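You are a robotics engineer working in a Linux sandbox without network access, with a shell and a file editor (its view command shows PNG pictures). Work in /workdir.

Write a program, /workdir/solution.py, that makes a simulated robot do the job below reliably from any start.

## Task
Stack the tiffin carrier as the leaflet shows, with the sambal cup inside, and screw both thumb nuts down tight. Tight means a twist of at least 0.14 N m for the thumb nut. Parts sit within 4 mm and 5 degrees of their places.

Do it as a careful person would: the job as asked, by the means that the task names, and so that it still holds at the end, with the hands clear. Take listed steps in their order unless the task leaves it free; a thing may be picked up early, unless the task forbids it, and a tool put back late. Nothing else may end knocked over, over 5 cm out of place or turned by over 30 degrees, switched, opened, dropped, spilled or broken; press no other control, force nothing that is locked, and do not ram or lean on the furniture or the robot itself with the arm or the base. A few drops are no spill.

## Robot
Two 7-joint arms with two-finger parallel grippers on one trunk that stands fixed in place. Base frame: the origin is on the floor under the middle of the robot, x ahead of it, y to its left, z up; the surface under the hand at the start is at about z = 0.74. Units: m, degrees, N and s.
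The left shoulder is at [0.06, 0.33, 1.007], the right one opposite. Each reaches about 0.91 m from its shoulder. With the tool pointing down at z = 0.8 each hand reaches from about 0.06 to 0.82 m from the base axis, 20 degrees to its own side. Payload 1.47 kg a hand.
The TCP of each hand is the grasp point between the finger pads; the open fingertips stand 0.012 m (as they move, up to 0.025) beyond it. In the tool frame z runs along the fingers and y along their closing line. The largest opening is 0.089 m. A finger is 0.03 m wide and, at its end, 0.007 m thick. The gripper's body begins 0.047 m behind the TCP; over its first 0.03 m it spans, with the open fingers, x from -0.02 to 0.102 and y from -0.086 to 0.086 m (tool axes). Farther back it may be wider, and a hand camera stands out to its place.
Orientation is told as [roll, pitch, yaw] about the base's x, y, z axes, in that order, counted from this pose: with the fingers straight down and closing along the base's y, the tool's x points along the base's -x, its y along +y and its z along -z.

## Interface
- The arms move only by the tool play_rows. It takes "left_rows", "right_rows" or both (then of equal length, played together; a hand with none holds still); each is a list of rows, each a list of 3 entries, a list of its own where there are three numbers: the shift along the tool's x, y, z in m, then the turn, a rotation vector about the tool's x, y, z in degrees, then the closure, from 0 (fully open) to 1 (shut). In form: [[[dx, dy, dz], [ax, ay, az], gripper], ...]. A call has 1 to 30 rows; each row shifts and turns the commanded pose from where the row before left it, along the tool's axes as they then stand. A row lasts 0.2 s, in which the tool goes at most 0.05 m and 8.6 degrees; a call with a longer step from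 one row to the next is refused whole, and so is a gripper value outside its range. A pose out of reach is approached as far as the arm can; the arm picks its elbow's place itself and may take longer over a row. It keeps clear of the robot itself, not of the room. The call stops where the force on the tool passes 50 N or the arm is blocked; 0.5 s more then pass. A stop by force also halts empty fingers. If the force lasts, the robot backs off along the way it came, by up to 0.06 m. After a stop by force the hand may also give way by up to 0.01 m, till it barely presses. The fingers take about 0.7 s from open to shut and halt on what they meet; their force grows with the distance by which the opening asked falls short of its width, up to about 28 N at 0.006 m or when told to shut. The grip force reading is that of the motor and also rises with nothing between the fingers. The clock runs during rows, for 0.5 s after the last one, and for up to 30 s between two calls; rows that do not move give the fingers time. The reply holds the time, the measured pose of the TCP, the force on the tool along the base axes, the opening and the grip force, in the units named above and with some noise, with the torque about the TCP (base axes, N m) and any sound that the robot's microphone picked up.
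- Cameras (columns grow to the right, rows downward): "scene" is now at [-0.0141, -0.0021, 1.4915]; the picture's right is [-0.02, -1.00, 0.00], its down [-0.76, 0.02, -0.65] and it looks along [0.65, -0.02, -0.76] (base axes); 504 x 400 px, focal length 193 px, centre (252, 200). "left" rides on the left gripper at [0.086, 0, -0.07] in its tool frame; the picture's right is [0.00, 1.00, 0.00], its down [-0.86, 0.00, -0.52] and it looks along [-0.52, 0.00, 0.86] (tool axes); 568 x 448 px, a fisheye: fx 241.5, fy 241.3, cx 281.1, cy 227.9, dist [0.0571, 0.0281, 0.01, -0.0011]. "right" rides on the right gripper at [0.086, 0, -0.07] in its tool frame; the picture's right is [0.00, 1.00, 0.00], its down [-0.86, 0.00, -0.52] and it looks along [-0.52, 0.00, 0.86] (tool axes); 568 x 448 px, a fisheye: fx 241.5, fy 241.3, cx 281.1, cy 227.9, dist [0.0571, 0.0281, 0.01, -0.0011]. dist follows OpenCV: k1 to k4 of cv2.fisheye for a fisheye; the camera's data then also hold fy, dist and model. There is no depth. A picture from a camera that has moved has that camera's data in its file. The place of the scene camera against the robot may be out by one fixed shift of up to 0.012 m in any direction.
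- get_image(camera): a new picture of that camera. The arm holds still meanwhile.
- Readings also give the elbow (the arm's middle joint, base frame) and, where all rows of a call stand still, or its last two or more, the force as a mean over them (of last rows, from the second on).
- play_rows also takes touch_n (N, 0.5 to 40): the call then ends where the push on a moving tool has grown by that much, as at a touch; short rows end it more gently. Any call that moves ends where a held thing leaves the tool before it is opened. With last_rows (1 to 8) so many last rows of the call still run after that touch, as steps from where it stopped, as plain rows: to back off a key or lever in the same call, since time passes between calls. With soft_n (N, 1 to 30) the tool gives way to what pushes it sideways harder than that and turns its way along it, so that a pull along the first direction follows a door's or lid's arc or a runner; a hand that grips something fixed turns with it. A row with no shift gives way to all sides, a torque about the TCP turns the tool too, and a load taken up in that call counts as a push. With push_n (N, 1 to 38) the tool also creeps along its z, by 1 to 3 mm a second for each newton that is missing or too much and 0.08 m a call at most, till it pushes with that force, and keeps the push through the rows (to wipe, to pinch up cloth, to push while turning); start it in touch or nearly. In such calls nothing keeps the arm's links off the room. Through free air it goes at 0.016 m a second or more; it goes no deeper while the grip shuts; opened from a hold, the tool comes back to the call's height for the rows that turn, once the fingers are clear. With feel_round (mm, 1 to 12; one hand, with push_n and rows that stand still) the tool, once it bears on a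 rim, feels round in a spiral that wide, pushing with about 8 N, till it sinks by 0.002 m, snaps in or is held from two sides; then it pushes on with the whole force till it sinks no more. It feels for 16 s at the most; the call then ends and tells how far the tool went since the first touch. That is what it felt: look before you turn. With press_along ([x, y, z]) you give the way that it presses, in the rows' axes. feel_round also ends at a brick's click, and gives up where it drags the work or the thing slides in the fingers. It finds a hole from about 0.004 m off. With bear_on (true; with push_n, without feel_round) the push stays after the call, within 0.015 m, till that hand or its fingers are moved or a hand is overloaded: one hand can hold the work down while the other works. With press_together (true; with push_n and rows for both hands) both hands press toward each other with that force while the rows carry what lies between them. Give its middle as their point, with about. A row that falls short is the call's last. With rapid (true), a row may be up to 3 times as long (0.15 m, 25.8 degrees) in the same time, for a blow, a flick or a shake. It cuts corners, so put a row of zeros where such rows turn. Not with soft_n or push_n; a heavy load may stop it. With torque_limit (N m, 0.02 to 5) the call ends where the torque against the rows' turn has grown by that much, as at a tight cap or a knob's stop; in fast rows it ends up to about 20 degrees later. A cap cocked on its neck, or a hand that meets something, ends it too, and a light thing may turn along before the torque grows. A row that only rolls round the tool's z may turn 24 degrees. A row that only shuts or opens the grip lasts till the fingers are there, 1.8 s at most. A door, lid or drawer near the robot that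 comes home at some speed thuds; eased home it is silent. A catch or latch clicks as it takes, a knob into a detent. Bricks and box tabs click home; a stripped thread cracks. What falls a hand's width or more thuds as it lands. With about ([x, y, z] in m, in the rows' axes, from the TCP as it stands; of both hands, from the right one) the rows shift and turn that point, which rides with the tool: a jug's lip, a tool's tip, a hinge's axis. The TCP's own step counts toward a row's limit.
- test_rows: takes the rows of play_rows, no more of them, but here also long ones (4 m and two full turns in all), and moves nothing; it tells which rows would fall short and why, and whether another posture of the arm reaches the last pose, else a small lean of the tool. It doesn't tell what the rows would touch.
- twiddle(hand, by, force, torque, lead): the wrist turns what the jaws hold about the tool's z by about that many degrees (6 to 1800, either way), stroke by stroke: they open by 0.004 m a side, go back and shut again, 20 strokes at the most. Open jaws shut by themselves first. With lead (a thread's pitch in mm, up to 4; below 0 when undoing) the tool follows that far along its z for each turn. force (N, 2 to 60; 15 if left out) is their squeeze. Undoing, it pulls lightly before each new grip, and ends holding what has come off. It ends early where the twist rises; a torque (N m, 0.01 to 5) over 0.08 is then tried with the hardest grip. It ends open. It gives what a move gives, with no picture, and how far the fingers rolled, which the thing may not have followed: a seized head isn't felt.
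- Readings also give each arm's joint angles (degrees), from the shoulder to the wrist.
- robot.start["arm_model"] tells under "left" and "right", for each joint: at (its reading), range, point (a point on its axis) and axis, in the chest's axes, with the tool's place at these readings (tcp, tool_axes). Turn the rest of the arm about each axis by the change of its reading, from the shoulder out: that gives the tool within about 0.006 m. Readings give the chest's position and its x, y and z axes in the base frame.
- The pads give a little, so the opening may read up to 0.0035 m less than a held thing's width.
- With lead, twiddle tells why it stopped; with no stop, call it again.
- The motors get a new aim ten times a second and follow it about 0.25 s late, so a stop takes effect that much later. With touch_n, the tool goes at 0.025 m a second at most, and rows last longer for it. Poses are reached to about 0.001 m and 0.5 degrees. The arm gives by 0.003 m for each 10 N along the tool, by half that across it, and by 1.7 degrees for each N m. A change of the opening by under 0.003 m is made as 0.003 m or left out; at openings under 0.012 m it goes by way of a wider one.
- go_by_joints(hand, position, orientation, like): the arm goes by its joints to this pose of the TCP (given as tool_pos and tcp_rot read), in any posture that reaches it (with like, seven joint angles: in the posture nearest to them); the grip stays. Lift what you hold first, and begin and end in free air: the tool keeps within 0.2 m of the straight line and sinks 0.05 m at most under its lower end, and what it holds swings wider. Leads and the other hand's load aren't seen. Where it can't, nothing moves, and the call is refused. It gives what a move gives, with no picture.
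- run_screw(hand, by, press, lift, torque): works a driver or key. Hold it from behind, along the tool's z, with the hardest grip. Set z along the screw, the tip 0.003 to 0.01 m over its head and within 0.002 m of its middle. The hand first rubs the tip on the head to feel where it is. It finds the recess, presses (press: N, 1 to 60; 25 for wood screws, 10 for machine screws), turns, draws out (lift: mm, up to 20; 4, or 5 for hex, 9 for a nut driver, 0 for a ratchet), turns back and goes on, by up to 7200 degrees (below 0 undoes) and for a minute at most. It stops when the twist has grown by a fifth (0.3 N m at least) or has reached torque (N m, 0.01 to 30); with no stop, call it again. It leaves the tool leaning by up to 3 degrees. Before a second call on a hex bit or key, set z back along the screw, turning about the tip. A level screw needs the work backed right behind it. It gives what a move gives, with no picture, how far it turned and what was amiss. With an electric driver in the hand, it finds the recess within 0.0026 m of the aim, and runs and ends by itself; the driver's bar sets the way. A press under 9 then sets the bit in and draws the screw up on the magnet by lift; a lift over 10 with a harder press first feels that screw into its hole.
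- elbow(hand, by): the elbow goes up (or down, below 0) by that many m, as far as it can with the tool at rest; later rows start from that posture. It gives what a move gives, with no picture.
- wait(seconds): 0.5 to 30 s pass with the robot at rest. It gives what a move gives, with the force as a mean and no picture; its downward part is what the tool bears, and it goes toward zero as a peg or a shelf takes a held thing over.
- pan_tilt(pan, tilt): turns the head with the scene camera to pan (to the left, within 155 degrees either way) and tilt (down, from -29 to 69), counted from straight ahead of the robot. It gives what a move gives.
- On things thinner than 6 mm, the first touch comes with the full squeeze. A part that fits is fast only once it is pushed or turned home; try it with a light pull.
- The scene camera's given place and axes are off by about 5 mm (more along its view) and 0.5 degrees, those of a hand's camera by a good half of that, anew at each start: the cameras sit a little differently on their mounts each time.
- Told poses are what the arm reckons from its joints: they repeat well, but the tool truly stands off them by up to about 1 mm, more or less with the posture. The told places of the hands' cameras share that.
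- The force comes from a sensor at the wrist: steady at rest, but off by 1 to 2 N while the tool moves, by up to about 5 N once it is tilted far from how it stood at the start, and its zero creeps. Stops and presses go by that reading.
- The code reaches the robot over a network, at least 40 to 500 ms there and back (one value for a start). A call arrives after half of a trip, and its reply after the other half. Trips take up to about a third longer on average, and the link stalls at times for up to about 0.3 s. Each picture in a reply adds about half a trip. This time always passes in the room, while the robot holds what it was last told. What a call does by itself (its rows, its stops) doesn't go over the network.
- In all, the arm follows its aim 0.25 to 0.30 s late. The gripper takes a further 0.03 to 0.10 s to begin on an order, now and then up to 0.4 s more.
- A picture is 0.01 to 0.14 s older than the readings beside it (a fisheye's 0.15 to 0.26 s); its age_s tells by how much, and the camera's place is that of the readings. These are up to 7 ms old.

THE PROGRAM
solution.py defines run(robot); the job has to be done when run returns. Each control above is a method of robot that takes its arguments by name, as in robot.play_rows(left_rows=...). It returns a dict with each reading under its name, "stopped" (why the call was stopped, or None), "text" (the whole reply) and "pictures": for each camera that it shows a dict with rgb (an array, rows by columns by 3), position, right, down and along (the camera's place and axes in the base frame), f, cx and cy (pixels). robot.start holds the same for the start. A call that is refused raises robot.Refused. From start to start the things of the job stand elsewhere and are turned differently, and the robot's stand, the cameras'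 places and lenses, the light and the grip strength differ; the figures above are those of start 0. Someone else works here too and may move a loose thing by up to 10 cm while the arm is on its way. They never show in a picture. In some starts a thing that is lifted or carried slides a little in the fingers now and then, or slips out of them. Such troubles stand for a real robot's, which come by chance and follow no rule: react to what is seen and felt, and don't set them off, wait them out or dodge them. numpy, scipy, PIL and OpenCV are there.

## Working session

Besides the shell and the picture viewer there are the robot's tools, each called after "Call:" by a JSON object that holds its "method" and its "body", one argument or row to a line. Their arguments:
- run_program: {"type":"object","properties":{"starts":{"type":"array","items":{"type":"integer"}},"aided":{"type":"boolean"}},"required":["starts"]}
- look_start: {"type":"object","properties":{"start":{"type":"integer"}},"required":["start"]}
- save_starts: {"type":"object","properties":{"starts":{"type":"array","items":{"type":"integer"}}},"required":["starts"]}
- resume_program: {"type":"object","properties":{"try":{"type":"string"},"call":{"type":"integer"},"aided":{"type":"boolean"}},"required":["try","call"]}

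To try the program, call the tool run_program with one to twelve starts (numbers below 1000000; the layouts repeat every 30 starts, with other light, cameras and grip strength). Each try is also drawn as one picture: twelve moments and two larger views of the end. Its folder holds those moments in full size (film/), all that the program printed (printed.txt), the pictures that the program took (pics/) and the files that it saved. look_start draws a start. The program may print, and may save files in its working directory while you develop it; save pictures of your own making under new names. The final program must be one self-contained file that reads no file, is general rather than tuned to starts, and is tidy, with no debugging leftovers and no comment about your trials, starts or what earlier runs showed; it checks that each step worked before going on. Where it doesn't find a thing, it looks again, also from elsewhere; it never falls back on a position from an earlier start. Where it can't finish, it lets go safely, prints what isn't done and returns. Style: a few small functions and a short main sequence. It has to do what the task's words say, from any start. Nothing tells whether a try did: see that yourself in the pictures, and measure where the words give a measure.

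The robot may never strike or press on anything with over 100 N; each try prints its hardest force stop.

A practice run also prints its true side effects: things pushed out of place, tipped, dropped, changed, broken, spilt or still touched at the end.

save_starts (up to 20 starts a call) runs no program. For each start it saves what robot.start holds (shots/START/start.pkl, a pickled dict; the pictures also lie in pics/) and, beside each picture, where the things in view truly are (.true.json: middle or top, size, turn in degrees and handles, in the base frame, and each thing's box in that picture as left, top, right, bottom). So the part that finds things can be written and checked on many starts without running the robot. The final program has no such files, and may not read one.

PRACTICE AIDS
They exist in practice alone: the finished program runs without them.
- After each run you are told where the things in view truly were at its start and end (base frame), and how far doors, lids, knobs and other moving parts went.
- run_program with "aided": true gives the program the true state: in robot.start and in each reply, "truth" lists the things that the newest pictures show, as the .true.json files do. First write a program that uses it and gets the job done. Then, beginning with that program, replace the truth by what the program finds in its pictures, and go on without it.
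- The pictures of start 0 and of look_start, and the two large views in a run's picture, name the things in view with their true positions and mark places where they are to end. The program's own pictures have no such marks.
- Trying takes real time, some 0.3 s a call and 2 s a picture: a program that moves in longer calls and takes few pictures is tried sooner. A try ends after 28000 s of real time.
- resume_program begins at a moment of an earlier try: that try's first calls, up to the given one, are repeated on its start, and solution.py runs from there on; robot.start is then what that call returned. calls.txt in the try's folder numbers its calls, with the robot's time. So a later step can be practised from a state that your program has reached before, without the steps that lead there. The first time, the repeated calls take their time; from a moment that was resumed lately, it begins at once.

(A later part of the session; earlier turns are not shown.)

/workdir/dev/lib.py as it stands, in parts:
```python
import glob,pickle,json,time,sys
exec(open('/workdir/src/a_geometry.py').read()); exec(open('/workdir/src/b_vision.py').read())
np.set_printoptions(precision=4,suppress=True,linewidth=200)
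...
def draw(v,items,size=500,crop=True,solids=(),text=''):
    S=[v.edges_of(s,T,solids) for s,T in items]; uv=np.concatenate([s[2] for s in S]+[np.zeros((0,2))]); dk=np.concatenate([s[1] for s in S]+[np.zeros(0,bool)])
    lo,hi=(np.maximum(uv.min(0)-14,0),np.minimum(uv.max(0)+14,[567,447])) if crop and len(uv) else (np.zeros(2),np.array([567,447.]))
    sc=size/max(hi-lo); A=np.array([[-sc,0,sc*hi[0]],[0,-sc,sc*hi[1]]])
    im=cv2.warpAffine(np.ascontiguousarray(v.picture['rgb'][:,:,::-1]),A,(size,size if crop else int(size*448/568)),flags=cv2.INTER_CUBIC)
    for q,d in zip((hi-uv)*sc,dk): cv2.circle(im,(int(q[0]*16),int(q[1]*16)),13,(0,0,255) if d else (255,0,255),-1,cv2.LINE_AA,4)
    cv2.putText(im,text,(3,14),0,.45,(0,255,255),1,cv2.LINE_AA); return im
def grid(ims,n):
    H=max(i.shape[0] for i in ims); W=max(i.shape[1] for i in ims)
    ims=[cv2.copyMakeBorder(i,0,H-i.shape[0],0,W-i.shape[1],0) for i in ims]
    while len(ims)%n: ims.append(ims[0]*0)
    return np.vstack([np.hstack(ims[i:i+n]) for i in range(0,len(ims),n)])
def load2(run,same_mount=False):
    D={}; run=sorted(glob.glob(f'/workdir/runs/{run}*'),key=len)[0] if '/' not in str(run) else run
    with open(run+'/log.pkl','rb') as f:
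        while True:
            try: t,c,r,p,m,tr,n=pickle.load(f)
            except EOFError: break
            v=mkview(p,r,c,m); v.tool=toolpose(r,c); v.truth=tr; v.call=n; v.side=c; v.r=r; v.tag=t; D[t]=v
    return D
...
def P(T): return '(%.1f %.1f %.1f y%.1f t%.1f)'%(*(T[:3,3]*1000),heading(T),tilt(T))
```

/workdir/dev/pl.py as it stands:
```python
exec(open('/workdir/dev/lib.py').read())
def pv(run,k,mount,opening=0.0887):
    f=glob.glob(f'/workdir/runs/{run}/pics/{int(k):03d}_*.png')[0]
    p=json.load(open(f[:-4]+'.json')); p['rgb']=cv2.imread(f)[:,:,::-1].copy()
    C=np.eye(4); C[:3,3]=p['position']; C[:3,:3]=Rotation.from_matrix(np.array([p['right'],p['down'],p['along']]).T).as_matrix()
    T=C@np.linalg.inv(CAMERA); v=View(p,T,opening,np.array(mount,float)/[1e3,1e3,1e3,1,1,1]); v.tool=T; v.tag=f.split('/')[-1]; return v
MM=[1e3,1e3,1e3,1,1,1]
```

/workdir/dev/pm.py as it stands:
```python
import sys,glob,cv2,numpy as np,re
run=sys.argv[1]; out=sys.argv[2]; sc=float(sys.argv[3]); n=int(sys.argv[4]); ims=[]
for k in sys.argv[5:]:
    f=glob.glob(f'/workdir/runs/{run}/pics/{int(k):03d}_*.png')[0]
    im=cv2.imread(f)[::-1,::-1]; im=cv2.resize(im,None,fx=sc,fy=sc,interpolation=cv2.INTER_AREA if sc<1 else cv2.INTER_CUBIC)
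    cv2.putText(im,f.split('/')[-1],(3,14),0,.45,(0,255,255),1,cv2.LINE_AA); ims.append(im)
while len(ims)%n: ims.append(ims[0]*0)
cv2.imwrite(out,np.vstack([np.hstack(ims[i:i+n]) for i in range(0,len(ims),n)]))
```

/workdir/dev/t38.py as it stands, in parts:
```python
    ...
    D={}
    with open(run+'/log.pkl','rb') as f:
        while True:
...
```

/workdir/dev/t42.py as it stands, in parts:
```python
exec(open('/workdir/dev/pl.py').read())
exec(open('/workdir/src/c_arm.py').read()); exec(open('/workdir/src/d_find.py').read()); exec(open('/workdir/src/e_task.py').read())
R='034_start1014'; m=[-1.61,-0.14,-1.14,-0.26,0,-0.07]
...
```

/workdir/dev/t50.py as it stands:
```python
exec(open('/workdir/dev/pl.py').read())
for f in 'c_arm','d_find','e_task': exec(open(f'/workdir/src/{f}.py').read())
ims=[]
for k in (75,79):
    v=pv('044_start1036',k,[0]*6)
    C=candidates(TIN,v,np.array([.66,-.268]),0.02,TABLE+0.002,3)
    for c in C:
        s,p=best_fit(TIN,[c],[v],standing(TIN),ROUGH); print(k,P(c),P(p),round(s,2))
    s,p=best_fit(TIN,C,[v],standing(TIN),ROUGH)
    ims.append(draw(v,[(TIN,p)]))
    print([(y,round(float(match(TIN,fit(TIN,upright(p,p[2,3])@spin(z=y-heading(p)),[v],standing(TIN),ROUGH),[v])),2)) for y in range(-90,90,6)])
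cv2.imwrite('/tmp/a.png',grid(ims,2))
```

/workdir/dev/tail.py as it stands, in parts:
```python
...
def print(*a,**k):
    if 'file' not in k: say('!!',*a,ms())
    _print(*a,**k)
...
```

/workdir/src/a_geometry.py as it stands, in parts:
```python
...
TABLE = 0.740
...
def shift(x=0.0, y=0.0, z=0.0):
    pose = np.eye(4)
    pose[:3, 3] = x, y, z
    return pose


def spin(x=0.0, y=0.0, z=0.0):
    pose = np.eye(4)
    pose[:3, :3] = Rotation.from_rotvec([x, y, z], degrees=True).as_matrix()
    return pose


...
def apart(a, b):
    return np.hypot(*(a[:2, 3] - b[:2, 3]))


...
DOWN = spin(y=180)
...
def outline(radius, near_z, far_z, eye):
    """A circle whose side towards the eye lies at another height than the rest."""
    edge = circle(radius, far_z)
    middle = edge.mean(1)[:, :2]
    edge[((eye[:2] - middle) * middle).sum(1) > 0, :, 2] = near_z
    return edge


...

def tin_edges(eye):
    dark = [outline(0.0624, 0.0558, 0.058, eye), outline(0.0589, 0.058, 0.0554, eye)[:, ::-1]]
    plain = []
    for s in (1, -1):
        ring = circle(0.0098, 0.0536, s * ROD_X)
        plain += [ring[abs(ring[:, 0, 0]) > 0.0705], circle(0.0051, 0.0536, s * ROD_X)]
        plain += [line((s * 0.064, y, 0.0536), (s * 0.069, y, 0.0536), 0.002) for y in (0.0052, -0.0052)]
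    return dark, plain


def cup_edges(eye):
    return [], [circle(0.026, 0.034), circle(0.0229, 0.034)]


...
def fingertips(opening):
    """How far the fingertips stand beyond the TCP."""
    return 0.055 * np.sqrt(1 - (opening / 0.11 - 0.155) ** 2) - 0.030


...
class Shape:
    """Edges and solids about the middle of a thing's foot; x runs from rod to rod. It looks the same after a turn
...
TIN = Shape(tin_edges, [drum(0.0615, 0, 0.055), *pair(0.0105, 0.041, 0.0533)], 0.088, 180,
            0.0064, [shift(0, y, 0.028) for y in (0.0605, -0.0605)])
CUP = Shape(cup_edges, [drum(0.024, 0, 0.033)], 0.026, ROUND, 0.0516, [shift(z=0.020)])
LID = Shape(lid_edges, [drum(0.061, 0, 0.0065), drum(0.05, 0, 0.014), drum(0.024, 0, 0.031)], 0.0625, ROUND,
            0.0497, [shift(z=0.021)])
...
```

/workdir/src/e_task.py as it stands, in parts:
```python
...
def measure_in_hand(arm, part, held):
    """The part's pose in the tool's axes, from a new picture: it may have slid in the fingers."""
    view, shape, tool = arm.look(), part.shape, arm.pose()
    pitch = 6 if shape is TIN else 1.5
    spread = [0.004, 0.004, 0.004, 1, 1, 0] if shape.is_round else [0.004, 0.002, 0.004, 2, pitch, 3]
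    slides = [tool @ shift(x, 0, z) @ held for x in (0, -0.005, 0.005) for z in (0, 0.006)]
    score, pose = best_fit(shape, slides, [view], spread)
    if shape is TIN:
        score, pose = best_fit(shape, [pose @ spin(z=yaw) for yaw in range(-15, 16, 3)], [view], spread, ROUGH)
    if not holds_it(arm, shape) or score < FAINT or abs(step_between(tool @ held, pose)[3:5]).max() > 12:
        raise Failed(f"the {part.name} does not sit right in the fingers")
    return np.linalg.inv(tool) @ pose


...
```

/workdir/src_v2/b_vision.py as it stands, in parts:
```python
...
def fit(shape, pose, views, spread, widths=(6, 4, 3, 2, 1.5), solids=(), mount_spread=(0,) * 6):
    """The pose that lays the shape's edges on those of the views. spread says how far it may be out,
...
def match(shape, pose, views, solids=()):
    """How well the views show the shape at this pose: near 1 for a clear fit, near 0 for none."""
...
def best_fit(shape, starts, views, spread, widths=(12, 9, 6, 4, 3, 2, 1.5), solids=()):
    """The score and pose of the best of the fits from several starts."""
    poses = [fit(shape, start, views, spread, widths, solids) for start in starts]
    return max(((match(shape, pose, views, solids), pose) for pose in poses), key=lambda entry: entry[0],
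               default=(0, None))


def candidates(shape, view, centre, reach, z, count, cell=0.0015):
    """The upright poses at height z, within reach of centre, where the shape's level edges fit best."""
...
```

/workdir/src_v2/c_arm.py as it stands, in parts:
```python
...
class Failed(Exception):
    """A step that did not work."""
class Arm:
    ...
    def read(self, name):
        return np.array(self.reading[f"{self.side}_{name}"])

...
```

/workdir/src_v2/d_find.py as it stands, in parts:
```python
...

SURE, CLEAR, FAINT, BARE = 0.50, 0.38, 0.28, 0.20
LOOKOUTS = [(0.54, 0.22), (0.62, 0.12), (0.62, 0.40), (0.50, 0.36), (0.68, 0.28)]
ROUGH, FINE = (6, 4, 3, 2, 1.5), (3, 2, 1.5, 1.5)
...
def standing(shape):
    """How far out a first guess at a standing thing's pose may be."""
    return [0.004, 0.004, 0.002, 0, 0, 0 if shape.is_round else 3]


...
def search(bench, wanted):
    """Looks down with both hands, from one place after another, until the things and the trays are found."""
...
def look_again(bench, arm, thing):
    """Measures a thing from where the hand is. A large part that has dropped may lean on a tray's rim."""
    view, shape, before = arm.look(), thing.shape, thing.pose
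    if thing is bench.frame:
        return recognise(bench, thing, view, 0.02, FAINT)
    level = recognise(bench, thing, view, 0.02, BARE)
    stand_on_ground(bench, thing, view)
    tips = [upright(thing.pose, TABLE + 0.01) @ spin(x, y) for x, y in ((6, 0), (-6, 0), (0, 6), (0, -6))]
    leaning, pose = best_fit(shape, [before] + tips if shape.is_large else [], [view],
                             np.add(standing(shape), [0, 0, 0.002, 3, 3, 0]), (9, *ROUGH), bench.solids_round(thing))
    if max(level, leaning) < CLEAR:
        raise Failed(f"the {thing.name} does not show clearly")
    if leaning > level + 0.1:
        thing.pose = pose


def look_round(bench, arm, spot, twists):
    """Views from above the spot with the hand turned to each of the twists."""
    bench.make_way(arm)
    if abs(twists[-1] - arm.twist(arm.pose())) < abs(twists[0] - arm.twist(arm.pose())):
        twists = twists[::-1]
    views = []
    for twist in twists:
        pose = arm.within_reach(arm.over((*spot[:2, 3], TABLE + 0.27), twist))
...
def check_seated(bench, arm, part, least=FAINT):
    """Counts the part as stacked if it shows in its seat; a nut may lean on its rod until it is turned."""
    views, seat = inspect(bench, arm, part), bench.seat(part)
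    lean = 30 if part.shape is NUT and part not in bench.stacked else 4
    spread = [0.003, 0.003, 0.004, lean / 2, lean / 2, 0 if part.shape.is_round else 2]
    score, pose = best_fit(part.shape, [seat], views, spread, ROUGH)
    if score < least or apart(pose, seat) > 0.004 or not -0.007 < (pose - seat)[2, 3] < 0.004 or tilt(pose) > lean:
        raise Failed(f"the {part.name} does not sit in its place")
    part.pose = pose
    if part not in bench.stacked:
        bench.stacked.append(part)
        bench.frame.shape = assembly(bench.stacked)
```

```bash
cd /workdir; python dev/t50.py; python dev/pm.py 044_start1036 /tmp/b.png 1 3 75 79 90 96 111 114
```

```text
75 (660.0 -268.0 742.0 y-0.0 t0.0) (660.4 -267.9 744.3 y-0.2 t0.0) 0.8
[(-90, 0.58), (-84, 0.57), (-78, 0.55), (-72, 0.56), (-66, 0.56), (-60, 0.55), (-54, 0.53), (-48, 0.56), (-42, 0.57), (-36, 0.59), (-30, 0.57), (-24, 0.6), (-18, 0.61), (-12, 0.57), (-6, 0.64), (0, 0.8), (6, 0.62), (12, 0.55), (18, 0.54), (24, 0.57), (30, 0.58), (36, 0.58), (42, 0.55), (48, 0.56), (54, 0.53), (60, 0.55), (66, 0.57), (72, 0.58), (78, 0.57), (84, 0.58)]
79 (640.5 -251.5 742.0 y81.0 t0.0) (640.0 -251.2 742.7 y80.9 t0.0) 0.1
79 (657.0 -256.0 742.0 y12.0 t0.0) (654.9 -257.4 742.4 y12.7 t0.0) 0.08
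[(-90, 0.31), (-84, 0.11), (-78, 0.25), (-72, 0.17), (-66, 0.05), (-60, 0.04), (-54, 0.12), (-48, 0.04), (-42, 0.34), (-36, 0.27), (-30, 0.23), (-24, 0.15), (-18, 0.19), (-12, 0.07), (-6, 0.01), (0, 0.09), (6, 0.08), (12, 0.05), (18, 0.16), (24, 0.2), (30, 0.36), (36, 0.3), (42, 0.37), (48, 0.34), (54, 0.39), (60, 0.44), (66, 0.17), (72, 0.07), (78, 0.08), (84, 0.1)]
```

View /tmp/b.png

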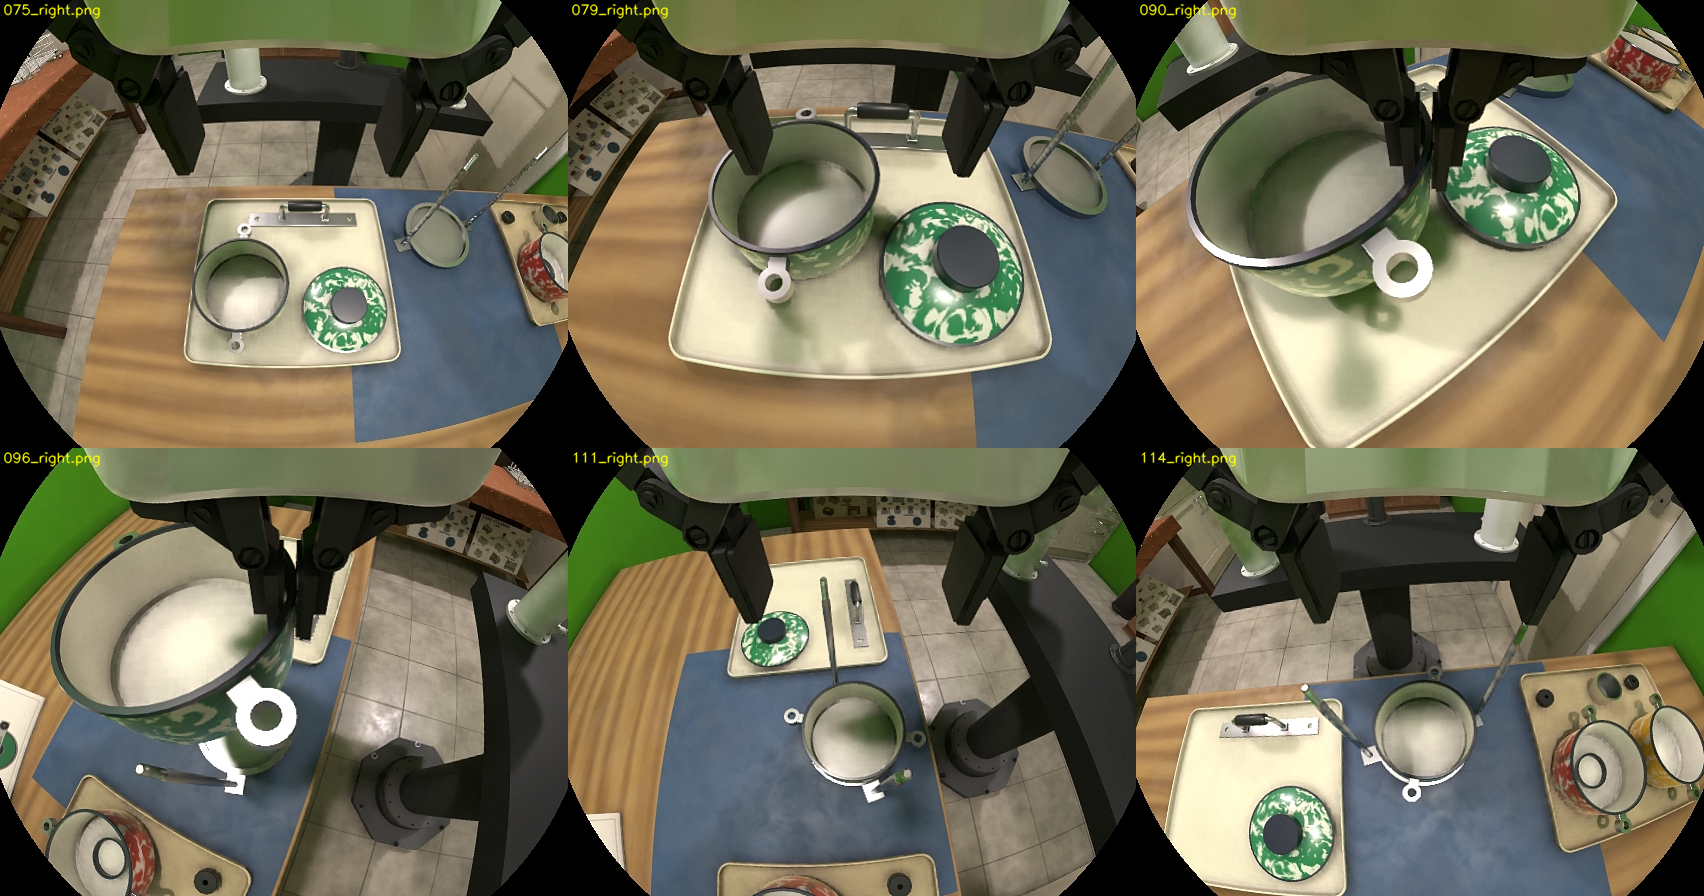

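```bash
cd /workdir; cat > dev/t51.py <<'E'
exec(open('/workdir/dev/pl.py').read())
for f in 'c_arm','d_find','e_task': exec(open(f'/workdir/src/{f}.py').read())
ims=[]
for k in (10,75,79):
    v=pv('044_start1036',k,[0]*6)
    for sh,c in ((TIN,[.66,-.268]),(LID,[.68,-.14])):
        C=candidates(sh,v,np.array(c),0.11,TABLE+0.002,5)
        s,p=best_fit(sh,C,[v],standing(sh),ROUGH); print(k,P(p),round(s,2))
E
python dev/t51.py
```

```text
10 (659.1 -268.4 745.2 y-0.4 t0.0) 0.8
10 (685.6 -125.3 744.0 y-0.0 t0.0) 0.63
75 (660.4 -267.9 744.3 y-0.2 t0.0) 0.8
75 (685.3 -124.8 743.5 y-0.0 t0.0) 0.65
79 (633.4 -252.3 745.4 y-0.0 t0.0) 0.76
79 (685.6 -124.7 744.4 y-0.0 t0.0) 0.71
```

```bash
cd /workdir; ls runs/*/log.pkl | wc -l; ls runs/*/log.pkl | sed 's#runs/##;s#/log.pkl##' | tr '\n' ' '; nproc; head -40 runs/042_start312/dev.txt | cut -c1-170
```

```text
109
003_start0 004_start0 006_start0 007_start0 008_start0 009_start0 010_start0 011_start1 011_start21 011_start6 012_start1 012_start21 012_start6 013_start2 013_start21 013_start28 013_start6 014_start12 014_start17 014_start2 014_start28 015_start33 015_start36 015_start38 015_start41 015_start51 015_start54 015_start55 015_start58 016_start33 016_start38 016_start40 016_start43 016_start54 016_start55 016_start57 016_start58 027_start200 027_start202 027_start209 027_start210 027_start211 027_start214 027_start215 027_start217 027_start219 027_start224 027_start225 027_start43 028_start202 028_start226 028_start227 028_start228 028_start229 028_start231 028_start233 028_start235 028_start236 028_start237 028_start238 028_start43 029_start239 030_start240 030_start241 030_start242 030_start243 030_start244 030_start245 030_start246 030_start247 030_start248 030_start249 030_start250 030_start251 031_start252 031_start253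 031_start254 031_start255 031_start256 031_start257 031_start258 031_start259 031_start260 031_start261 031_start262 031_start263 032_start262 035_start1014 036_start300 036_start303 036_start307 036_start311 037_start243 038_start243 039_start243 040_start1002 040_start1013 040_start1014 040_start1023 041_start303 041_start312 041_start313 041_start316 041_start319 041_start328 042_start312 042_start313 042_start316 042_start319 2
#8  hue 39 (664.0 295.6 744.2 y0.1 t0.0)
#8  hue nan (664.1 -417.0 738.8 y1.6 t0.0)
#8  hue 19 (663.9 146.2 744.6 y-0.0 t0.0)
#16  hue 17 (664.7 145.2 744.5 y0.1 t0.0)
#16  hue 40 (664.5 295.1 744.3 y0.1 t0.0)
#16  hue 76 (664.1 -417.0 738.8 y1.6 t0.0)
#16  found frame (612.5 -61.3 737.1 y56.8 t0.0) err(0.5 1.7 -2.9 y-0.2)
#16  found tray (632.1 -350.3 735.4 y91.4 t0.0) err(0.1 2.7 -4.6 y0.4)
#16  found tray (629.4 220.3 741.3 y90.1 t0.0) err(-0.6 0.3 1.3 y0.1)
#16  found green tin (664.1 -417.0 738.8 y1.6 t0.0) err(1.1 3.0 -5.2 y0.6)
#16  found yellow tin (664.5 295.1 744.3 y0.1 t0.0) err(-0.5 0.1 0.3 y0.1)
#16  found red tin (664.7 145.2 744.5 y0.1 t0.0) err(-0.3 0.2 0.5 y0.1)
#16  found sambal cup (544.5 220.8 742.5 y-0.0 t0.0) err(-0.5 0.8 -1.5 y0.0)
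#16  found lid (684.6 -273.5 740.9 y-0.0 t0.0) err(-0.4 3.5 -3.1 y0.0)
#16  found handle (530.3 -371.8 740.3 y101.0 t0.0) err(1.3 3.2 -3.7 y0.0)
#16  found first thumb nut (492.2 388.1 741.9 y-0.0 t0.0) err(0.2 -0.9 1.9 y0.0)
#16  found second thumb nut (517.9 87.9 742.0 y-0.0 t0.0) err(1.9 0.9 -2.0 y0.0)
#19  see frame 4take (612.8 -61.2 736.4 y57.0 t0.0) err(0.8 1.8 -3.6 y-0.0) [0.65]
#23  see frame 5take (612.6 -61.6 736.2 y57.1 t0.0) err(0.6 1.4 -3.8 y0.1) [0.67]
#29  took frame right (-78.0 0.0 179.8 y90.0 t0.0) 0.008
#50 cal left [ 1.1  -2.21  0.61 -0.21 -0.03 -0.01] (584.9 -34.5 740.0 y56.2 t0.0) err(-0.1 -0.5 0.0 y0.2) [0.72, 0.67, 0.74]
#61 cal right [ 0.65  2.78 -4.35  0.07  0.23  0.06] (584.4 -33.3 739.9 y56.1 t0.0) err(-0.6 0.7 -0.1 y0.1) [0.68, 0.7, 0.41]
#64  see green tin 12take (663.5 -419.8 744.0 y1.4 t0.0) err(0.5 0.2 0.0 y0.4) [0.81, 0.8]
#68  see green tin 13take (663.0 -419.4 744.0 y1.4 t0.0) err(-0.0 0.6 0.0 y0.4) [0.84, 0.84]
#74  took green tin right (0.0 60.5 52.7 y180.0 t0.0) 0.0065
#79 DROP green tin 14drop moved [-0.003  0.054] tilt 9 [0.74, 0.822] 2.0
#79 !! Trouble: dropped []
#89  inspect 16insp right (584.2 -33.5 740.0 y56.2 t0.0) err(-0.8 0.5 0.0 y0.2) [0.71, 0.35]
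#89 !! Trouble: the green tin does not sit in its place [-0.02]
#96  hue nan (659.3 -367.5 751.0 y2.7 t0.0)
#96  hue 22 (665.9 146.3 743.8 y0.1 t0.0)
#96  hue nan (665.8 295.5 742.0 y0.2 t0.0)
#102  hue nan (665.0 295.3 743.6 y0.1 t0.0)
#102  hue 21 (665.3 145.8 743.9 y0.1 t0.0)
#102  hue nan (659.3 -367.5 751.0 y2.7 t0.0)
#108  hue 41 (665.7 294.4 743.9 y0.2 t0.0)
#108  hue 109 (659.3 -367.6 744.4 y2.9 t0.0)
#108  hue 20 (665.3 145.8 743.9 y0.1 t0.0)
#115  hue 40 (665.7 294.4 743.9 y0.2 t0.0)
#115  hue 109 (659.3 -367.6 744.4 y2.9 t0.0)
```

```bash
cd /workdir; cat > dev/t52.py <<'E'
exec(open('/workdir/dev/pl.py').read())
import re
def ear_edges(eye): return [], tin_edges(eye)[1]
EARS=Shape(ear_edges,TIN.solids,TIN.radius,180,TIN.width,TIN.holds)
runs=[r[:-8] for r in sorted(glob.glob('/workdir/runs/03[01]*/log.pkl')+glob.glob('/workdir/runs/04*/log.pkl')+glob.glob('/workdir/runs/028*/log.pkl'))]
runs=runs[int(sys.argv[1])::2]
def tp(v,name):
    L=[t for t in v.truth or [] if t['name'].startswith(name)]
    return shift(*L[0]['centre'][:2],L[0]['foot_top_z'][0])@spin(z=L[0]['yaw']) if L else None
for run in runs:
    D=load2(run); lines=open(run+'/dev.txt').read().split('\n'); cur=None; H=[];S=[]
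    for l in lines:
        m=re.match(r'#\d+ +took (\w+) ',l)
        if m: cur=m.group(1)
        m=re.match(r'#\d+ +inhand (\S+)',l)
        if m and cur in('green','yellow','red'):
            v=D[m.group(1)]; T=tp(v,cur)
            if T is None: continue
            sp=[0.004,0.002,0.004,2,6,3]
            s,p=best_fit(TIN,[T,T@spin(y=8),T@spin(y=-8)],[v],sp)
            e=match(EARS,p,[v])
            w=[fit(TIN,p@spin(z=y),[v],sp,ROUGH) for y in range(21,160,12)]
            H.append('%.2f/%.2f e%.2f/%.2f'%(s,max(match(TIN,q,[v]) for q in w),e,max(match(EARS,q,[v]) for q in w)))
        m=re.match(r'#\d+ +inspect (\d+)insp',l)
        if m: last=int(m.group(1))
        m=re.match(r'#\d+ seated (\w+) tin',l)
        if m:
            vs=[D[f'{k}insp'] for k in (last-1,last)]; T=tp(vs[1],m.group(1))
            if T is None: continue
            sp=[0.003,0.003,0.004,2,2,2]
            s,p=best_fit(TIN,[T],vs,sp,ROUGH); e=match(EARS,p,vs)
            w=[fit(TIN,p@spin(z=y),vs,sp,ROUGH) for y in range(21,160,12)]
            S.append('%.2f/%.2f e%.2f/%.2f'%(s,max(match(TIN,q,vs) for q in w),e,max(match(EARS,q,vs) for q in w)))
    print(run.split('/')[-1],'H',' | '.join(H[:6]),'\n      S',' | '.join(S),flush=True)
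E
(python dev/t52.py 0 > /tmp/o0.txt &  python dev/t52.py 1 > /tmp/o1.txt; wait); cat /tmp/o0.txt /tmp/o1.txt > /tmp/o.txt; head -12 /tmp/o.txt; python - <<'E'
import re,numpy as np
for kind in 'HS':
    A=np.array([[float(x) for x in m] for l in open('/tmp/o.txt') if f' {kind} ' in l for m in re.findall(r'(-?[\d.]+)/(-?[\d.]+) e(-?[\d.]+)/(-?[\d.]+)',l)])
    print(kind,len(A)); 
    for n,c in (('true',A[:,0]),('margin',A[:,0]-A[:,1]),('ears',A[:,2]),('ears wrong',A[:,3]),('ear margin',A[:,2]-A[:,3])): print('  ',n,np.percentile(c,[0,1,5,25,50,75,95,99,100]).round(2))
E
```

```text
H 0Traceback (most recent call last):
  File "/workdir/dev/t52.py", line 22, in <module>
    w=[fit(TIN,p@spin(z=y),[v],sp,ROUGH) for y in range(21,160,12)]
                                  ^^^^^
NameError: name 'ROUGH' is not defined. Did you mean: 'ROUND'?
Traceback (most recent call last):
  File "/workdir/dev/t52.py", line 22, in <module>
    w=[fit(TIN,p@spin(z=y),[v],sp,ROUGH) for y in range(21,160,12)]
                                  ^^^^^
NameError: name 'ROUGH' is not defined. Did you mean: 'ROUND'?
Traceback (most recent call last):
  File "<stdin>", line 5, in <module>
IndexError: too many indices for array: array is 1-dimensional, but 2 were indexed
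```

```bash
cd /workdir; sed -i 's/^import re$/import re; ROUGH=(6,4,3,2,1.5)/' dev/t52.py; cat > dev/t52s.py <<'E'
import re,numpy as np
for kind in 'HS':
    A=np.array([[float(x) for x in m] for l in open('/tmp/o.txt') if f' {kind} ' in l for m in re.findall(r'(-?[\d.]+)/(-?[\d.]+) e(-?[\d.]+)/(-?[\d.]+)',l)])
    print(kind,len(A)); 
    for n,c in (('true',A[:,0]),('margin',A[:,0]-A[:,1]),('ears',A[:,2]),('ears wrong',A[:,3]),('ear margin',A[:,2]-A[:,3])): print('  ',n,np.percentile(c,[0,1,5,25,50,75,95,99,100]).round(2))
E
export OMP_NUM_THREADS=1 OPENBLAS_NUM_THREADS=1; time (python dev/t52.py 0 > /tmp/o0.txt &  python dev/t52.py 1 > /tmp/o1.txt; wait); cat /tmp/o0.txt /tmp/o1.txt > /tmp/o.txt; head -8 /tmp/o.txt; python dev/t52s.py
```

```text
028_start202 H 0.82/0.58 e0.87/0.13 | 0.79/0.62 e0.76/0.24 | 0.65/0.43 e0.86/0.12 | 0.73/0.55 e0.67/0.14 | 0.69/0.44 e0.85/-0.01 | 0.66/0.49 e0.68/0.17 
      S 0.64/0.50 e0.42/-0.04 | 0.62/0.47 e0.39/-0.07 | 0.67/0.51 e0.44/-0.04
028_start227 H 0.75/0.60 e0.82/0.10 | 0.65/0.47 e0.69/0.09 | 0.69/0.42 e0.86/0.07 | 0.87/0.57 e0.91/0.02 | 0.66/0.39 e0.85/-0.00 | 0.75/0.46 e0.91/0.03 
      S 0.64/0.46 e0.41/-0.10 | 0.67/0.49 e0.48/-0.07 | 0.74/0.54 e0.51/-0.07
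028_start229 H 0.79/0.65 e0.76/0.06 | 0.88/0.75 e0.83/0.23 | 0.69/0.44 e0.85/0.15 | 0.85/0.62 e0.82/0.13 | 0.64/0.42 e0.83/0.14 | 0.79/0.57 e0.87/0.18 
      S 0.68/0.49 e0.51/-0.08 | 0.63/0.44 e0.47/-0.11 | 0.64/0.46 e0.49/-0.08
028_start233 H 0.76/0.58 e0.78/0.15 | 0.64/0.47 e0.68/0.01 | 0.70/0.47 e0.90/0.18 | 0.72/0.48 e0.80/0.08 | 0.68/0.44 e0.79/0.01 | 0.72/0.45 e0.93/0.05 
      S 0.57/0.42 e0.37/-0.06 | 0.60/0.47 e0.37/-0.01 | 0.67/0.51 e0.42/-0.06
H 286
   true [0.19 0.29 0.59 0.68 0.74 0.79 0.86 0.9  0.9 ]
   margin [-0.18 -0.    0.09  0.18  0.23  0.27  0.3   0.31  0.32]
   ears [-0.04  0.15  0.65  0.77  0.85  0.9   0.91  0.91  0.94]
   ears wrong [-0.07 -0.04 -0.01  0.03  0.07  0.13  0.19  0.26  0.41]
   ear margin [-0.13  0.06  0.49  0.65  0.74  0.85  0.91  0.94  0.97]
S 143
   true [0.56 0.56 0.58 0.62 0.66 0.68 0.71 0.74 0.74]
   margin [0.04 0.12 0.14 0.15 0.17 0.19 0.2  0.22 0.22]
   ears [0.28 0.32 0.36 0.43 0.47 0.51 0.55 0.58 0.58]
   ears wrong [-0.12 -0.12 -0.1  -0.08 -0.06 -0.04  0.    0.03  0.03]
   ear margin [0.3  0.38 0.41 0.47 0.54 0.57 0.62 0.64 0.65]
real	3m58.099s
user	7m27.414s
sys	0m17.729s
```

```bash
cd /workdir; python - <<'E'
import re
for l in open('/tmp/o.txt'):
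    if ' H ' in l:
        m=re.findall(r'(-?[\d.]+)/(-?[\d.]+) e(-?[\d.]+)/(-?[\d.]+)',l)
        bad=[(i,x) for i,x in enumerate(m) if float(x[2])<0.62 or float(x[3])>0.25]
        if bad: print(l.split()[0],bad)
E
```

```text
030_start242 [(2, ('0.73', '0.59', '0.87', '0.41'))]
030_start248 [(2, ('0.69', '0.49', '0.87', '0.29'))]
041_start319 [(3, ('0.54', '0.72', '0.09', '0.14'))]
042_start312 [(0, ('0.30', '0.34', '-0.04', '0.09')), (2, ('0.21', '0.16', '0.35', '0.05'))]
042_start316 [(0, ('0.41', '0.41', '0.15', '0.07')), (2, ('0.26', '0.20', '0.29', '0.08')), (5, ('0.55', '0.48', '0.59', '0.14'))]
028_start226 [(3, ('0.62', '0.54', '0.61', '0.12'))]
028_start237 [(2, ('0.62', '0.47', '0.85', '0.26'))]
028_start43 [(1, ('0.59', '0.49', '0.60', '0.15')), (5, ('0.77', '0.71', '0.60', '0.19'))]
031_start253 [(5, ('0.77', '0.64', '0.68', '0.27'))]
042_start313 [(0, ('0.19', '0.12', '0.29', '0.07')), (2, ('0.34', '0.35', '0.13', '0.19'))]
```

```bash
cd /workdir; cat > dev/t53.py <<'E'
exec(open('/workdir/dev/pl.py').read())
import re; ROUGH=(6,4,3,2,1.5)
def ear_edges(eye): return [], tin_edges(eye)[1]
EARS=Shape(ear_edges,TIN.solids,TIN.radius,180,TIN.width,TIN.holds)
def tp(v,name):
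    L=[t for t in v.truth or [] if t['name'].startswith(name)]
    return shift(*L[0]['centre'][:2],L[0]['foot_top_z'][0])@spin(z=L[0]['yaw']) if L else None
ims=[]
for run,idx in (('041_start319',[3]),('042_start312',[0,2]),('042_start316',[0,2]),('042_start313',[0,2])):
    D=load2('/workdir/runs/'+run); i=0
    for l in open(f'/workdir/runs/{run}/dev.txt'):
        m=re.match(r'#\d+ +took (\w+) ',l)
        if m: cur=m.group(1)
        m=re.match(r'#\d+ +inhand (\S+)',l)
        if m and cur in('green','yellow','red'):
            v=D[m.group(1)]; T=tp(v,cur)
            if T is None: continue
            if i in idx:
                sp=[0.004,0.002,0.004,2,6,3]
                s,p=best_fit(TIN,[T@shift(z=z)@spin(x,y) for x in (0,6,-6) for y in (0,8,-8) for z in (0,.008)],[v],sp)
                s,p=best_fit(TIN,[p@spin(z=y) for y in range(-15,16,3)],[v],sp,ROUGH)
                print(run,l.strip(),P(p),round(s,2),round(match(EARS,p,[v]),2)); ims.append(draw(v,[(TIN,p)],400))
            i+=1
for k in (90,96):
    v=pv('044_start1036',k,[0]*6,0.0065)
    T=v.tool@np.linalg.inv(shift(0,0.0605,0.028)@DOWN@shift(z=-fingertips(0.0064))); T2=v.tool@np.linalg.inv(shift(0,-0.0605,0.028)@DOWN@shift(z=-fingertips(0.0064)))
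    sp=[0.004,0.002,0.004,2,6,3]
    s,p=best_fit(TIN,[T,T2,T@spin(y=8),T2@spin(y=8)],[v],sp)
    s,p=best_fit(TIN,[p@spin(z=y) for y in range(-15,16,3)],[v],sp,ROUGH); print(k,P(p),round(s,2),round(match(EARS,p,[v]),2))
    s,p=best_fit(TIN,[p@spin(z=y) for y in range(-90,90,3)],[v],sp,ROUGH); print(k,P(p),round(s,2),round(match(EARS,p,[v]),2)); ims.append(draw(v,[(TIN,p)],400))
cv2.imwrite('/tmp/a.png',grid(ims,5))
E
python dev/t53.py
```

```text
041_start319 #376  inhand 93hand [-0.9  2.6  3.   2.8  0.9  1.1] err(-1.0 -1.0 4.0 y-0.3) [0.8, 0.79] (591.9 15.0 931.1 y82.7 t3.0) 0.79 0.79
042_start312 #139  inhand 29hand [ 0.8  1.6  0.6  0.3 -0.   1. ] err(-0.4 4.6 12.8 y0.6) [0.87, 0.86] (660.6 -358.5 782.7 y3.6 t9.1) 0.87 0.89
042_start312 #237  inhand 50hand [-0.   0.5 -0.   0.3  0.1  0.4] err(0.6 2.4 6.7 y0.6) [0.65, 0.66] (665.6 338.4 778.7 y-0.4 t7.2) 0.65 0.85
042_start316 #160  inhand 35hand [-0.7  1.3  0.2  0.  -0.  -0.6] err(1.0 1.6 6.8 y0.1) [0.78, 0.78] (629.0 -220.4 776.8 y3.1 t4.4) 0.78 0.79
042_start316 #252  inhand 54hand [-0.1  2.1  0.1  0.3  0.   0.1] err(0.6 3.3 6.0 y0.3) [0.72, 0.73] (664.6 483.3 779.0 y-0.6 t6.4) 0.73 0.82
042_start313 #128  inhand 27hand [ 0.1 -1.7  0.6 -0.3  0.   0. ] err(-1.3 -3.3 7.2 y0.3) [0.61, 0.61] (709.7 -419.2 778.3 y-2.7 t7.2) 0.6 0.76
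042_start313 #215  inhand 44hand [-0.3  1.8  0.1  0.3  0.3 -0. ] err(-0.9 3.5 5.6 y-0.4) [0.7, 0.71] (706.1 363.5 777.5 y1.6 t5.9) 0.7 0.83
90 (635.1 -256.4 772.3 y134.4 t5.3) 0.33 0.01
90 (634.4 -256.3 772.1 y-176.9 t5.0) 0.4 0.34
96 (565.8 62.5 930.4 y-68.1 t0.4) 0.56 -0.02
96 (565.2 62.3 930.9 y-29.9 t0.1) 0.85 0.97
```

View /tmp/a.png

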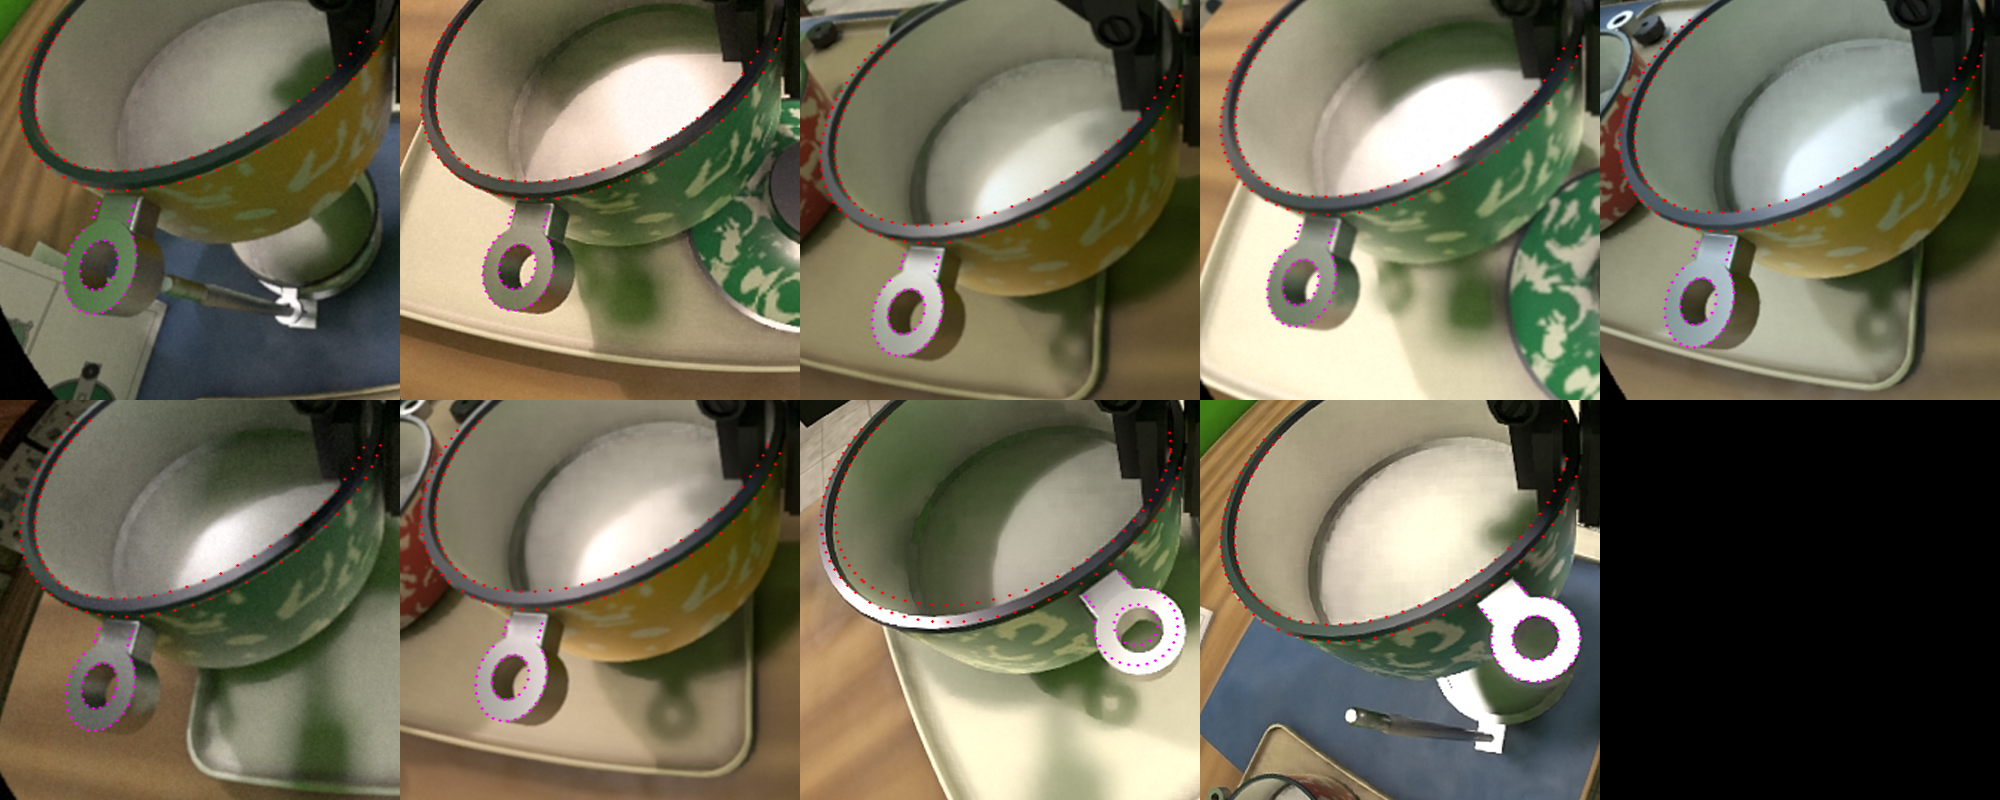

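```bash
cd /workdir; python - <<'E'
def sub(f,a,b):
    s=open(f).read(); assert s.count(a)==1,(f,a,s.count(a)); open(f,'w').write(s.replace(a,b))
sub('src/a_geometry.py','''def tin_edges(eye):
    dark = [outline(0.0624, 0.0558, 0.058, eye), outline(0.0589, 0.058, 0.0554, eye)[:, ::-1]]
    plain = []
''','''def ear_edges(eye):
    plain = []
''')
sub('src/a_geometry.py','''for y in (0.0052, -0.0052)]
    return dark, plain
''','''for y in (0.0052, -0.0052)]
    return [], plain


def tin_edges(eye):
    return [outline(0.0624, 0.0558, 0.058, eye), outline(0.0589, 0.058, 0.0554, eye)[:, ::-1]], ear_edges(eye)[1]
''')
sub('src/a_geometry.py','''CUP = Shape(''','''EARS = Shape(ear_edges, TIN.solids, TIN.radius, 180, 0, [])
CUP = Shape(''')
sub('src/d_find.py','''SURE, CLEAR, FAINT, BARE = 0.50, 0.38, 0.28, 0.20''','''SURE, CLEAR, FAINT, BARE, TRACE = 0.50, 0.38, 0.28, 0.20, 0.12''')
sub('src/d_find.py','''    if leaning > level + 0.1:
        thing.pose = pose
''','''    if leaning > level + 0.1:
        thing.pose = pose
    if apart(thing.pose, before) > 0.02:
        raise Failed(f"the {thing.name} has moved")


def check_ears(part, pose, views, least):
    """A tin's rim fits any way round, so its ears have to show too."""
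    if part.shape is TIN and match(EARS, pose, views) < least:
        raise Failed(f"the ears of the {part.name} are not where they should be")
''')
sub('src/d_find.py','''        raise Failed(f"the {part.name} does not sit in its place")
''','''        raise Failed(f"the {part.name} does not sit in its place")
    check_ears(part, pose, views, TRACE)
''')
sub('src/e_task.py','''        raise Failed(f"the {part.name} does not sit right in the fingers")
''','''        raise Failed(f"the {part.name} does not sit right in the fingers")
    check_ears(part, pose, [view], CLEAR)
''')
E
dev/mk.sh src/*.py dev/harness.py dev/tail.py; grep -h "inhand" runs/0{28,30,31,40}*/dev.txt | wc -l; python - <<'E'
import re,glob,collections,numpy as np
A=collections.defaultdict(list)
for f in glob.glob('/workdir/runs/0[234]*/dev.txt'):
    if not re.search(r'/0(2[789]|3|4)',f): continue
    for l in open(f):
        m=re.match(r'#\d+ +took (\w+) ',l)
        if m: cur=m.group(1)
        m=re.match(r'#\d+ +inhand .*\[([-\d., ]+)\]$',l.strip())
        if m: A[cur].append(float(m.group(1).split(',')[-1]))
for k,v in A.items(): print(k,len(v),np.percentile(v,[0,1,5,25,50]).round(2))
E
```

```text
1218 solution.py
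727
green 126 [0.56 0.58 0.61 0.72 0.77]
yellow 130 [0.51 0.53 0.63 0.68 0.73]
red 124 [0.55 0.58 0.61 0.66 0.72]
sambal 114 [0.61 0.61 0.68 0.72 0.76]
lid 116 [0.39 0.42 0.46 0.5  0.54]
handle 127 [0.4  0.46 0.52 0.58 0.64]
first 173 [0.37 0.47 0.51 0.58 0.63]
second 111 [0.33 0.46 0.5  0.56 0.61]
```

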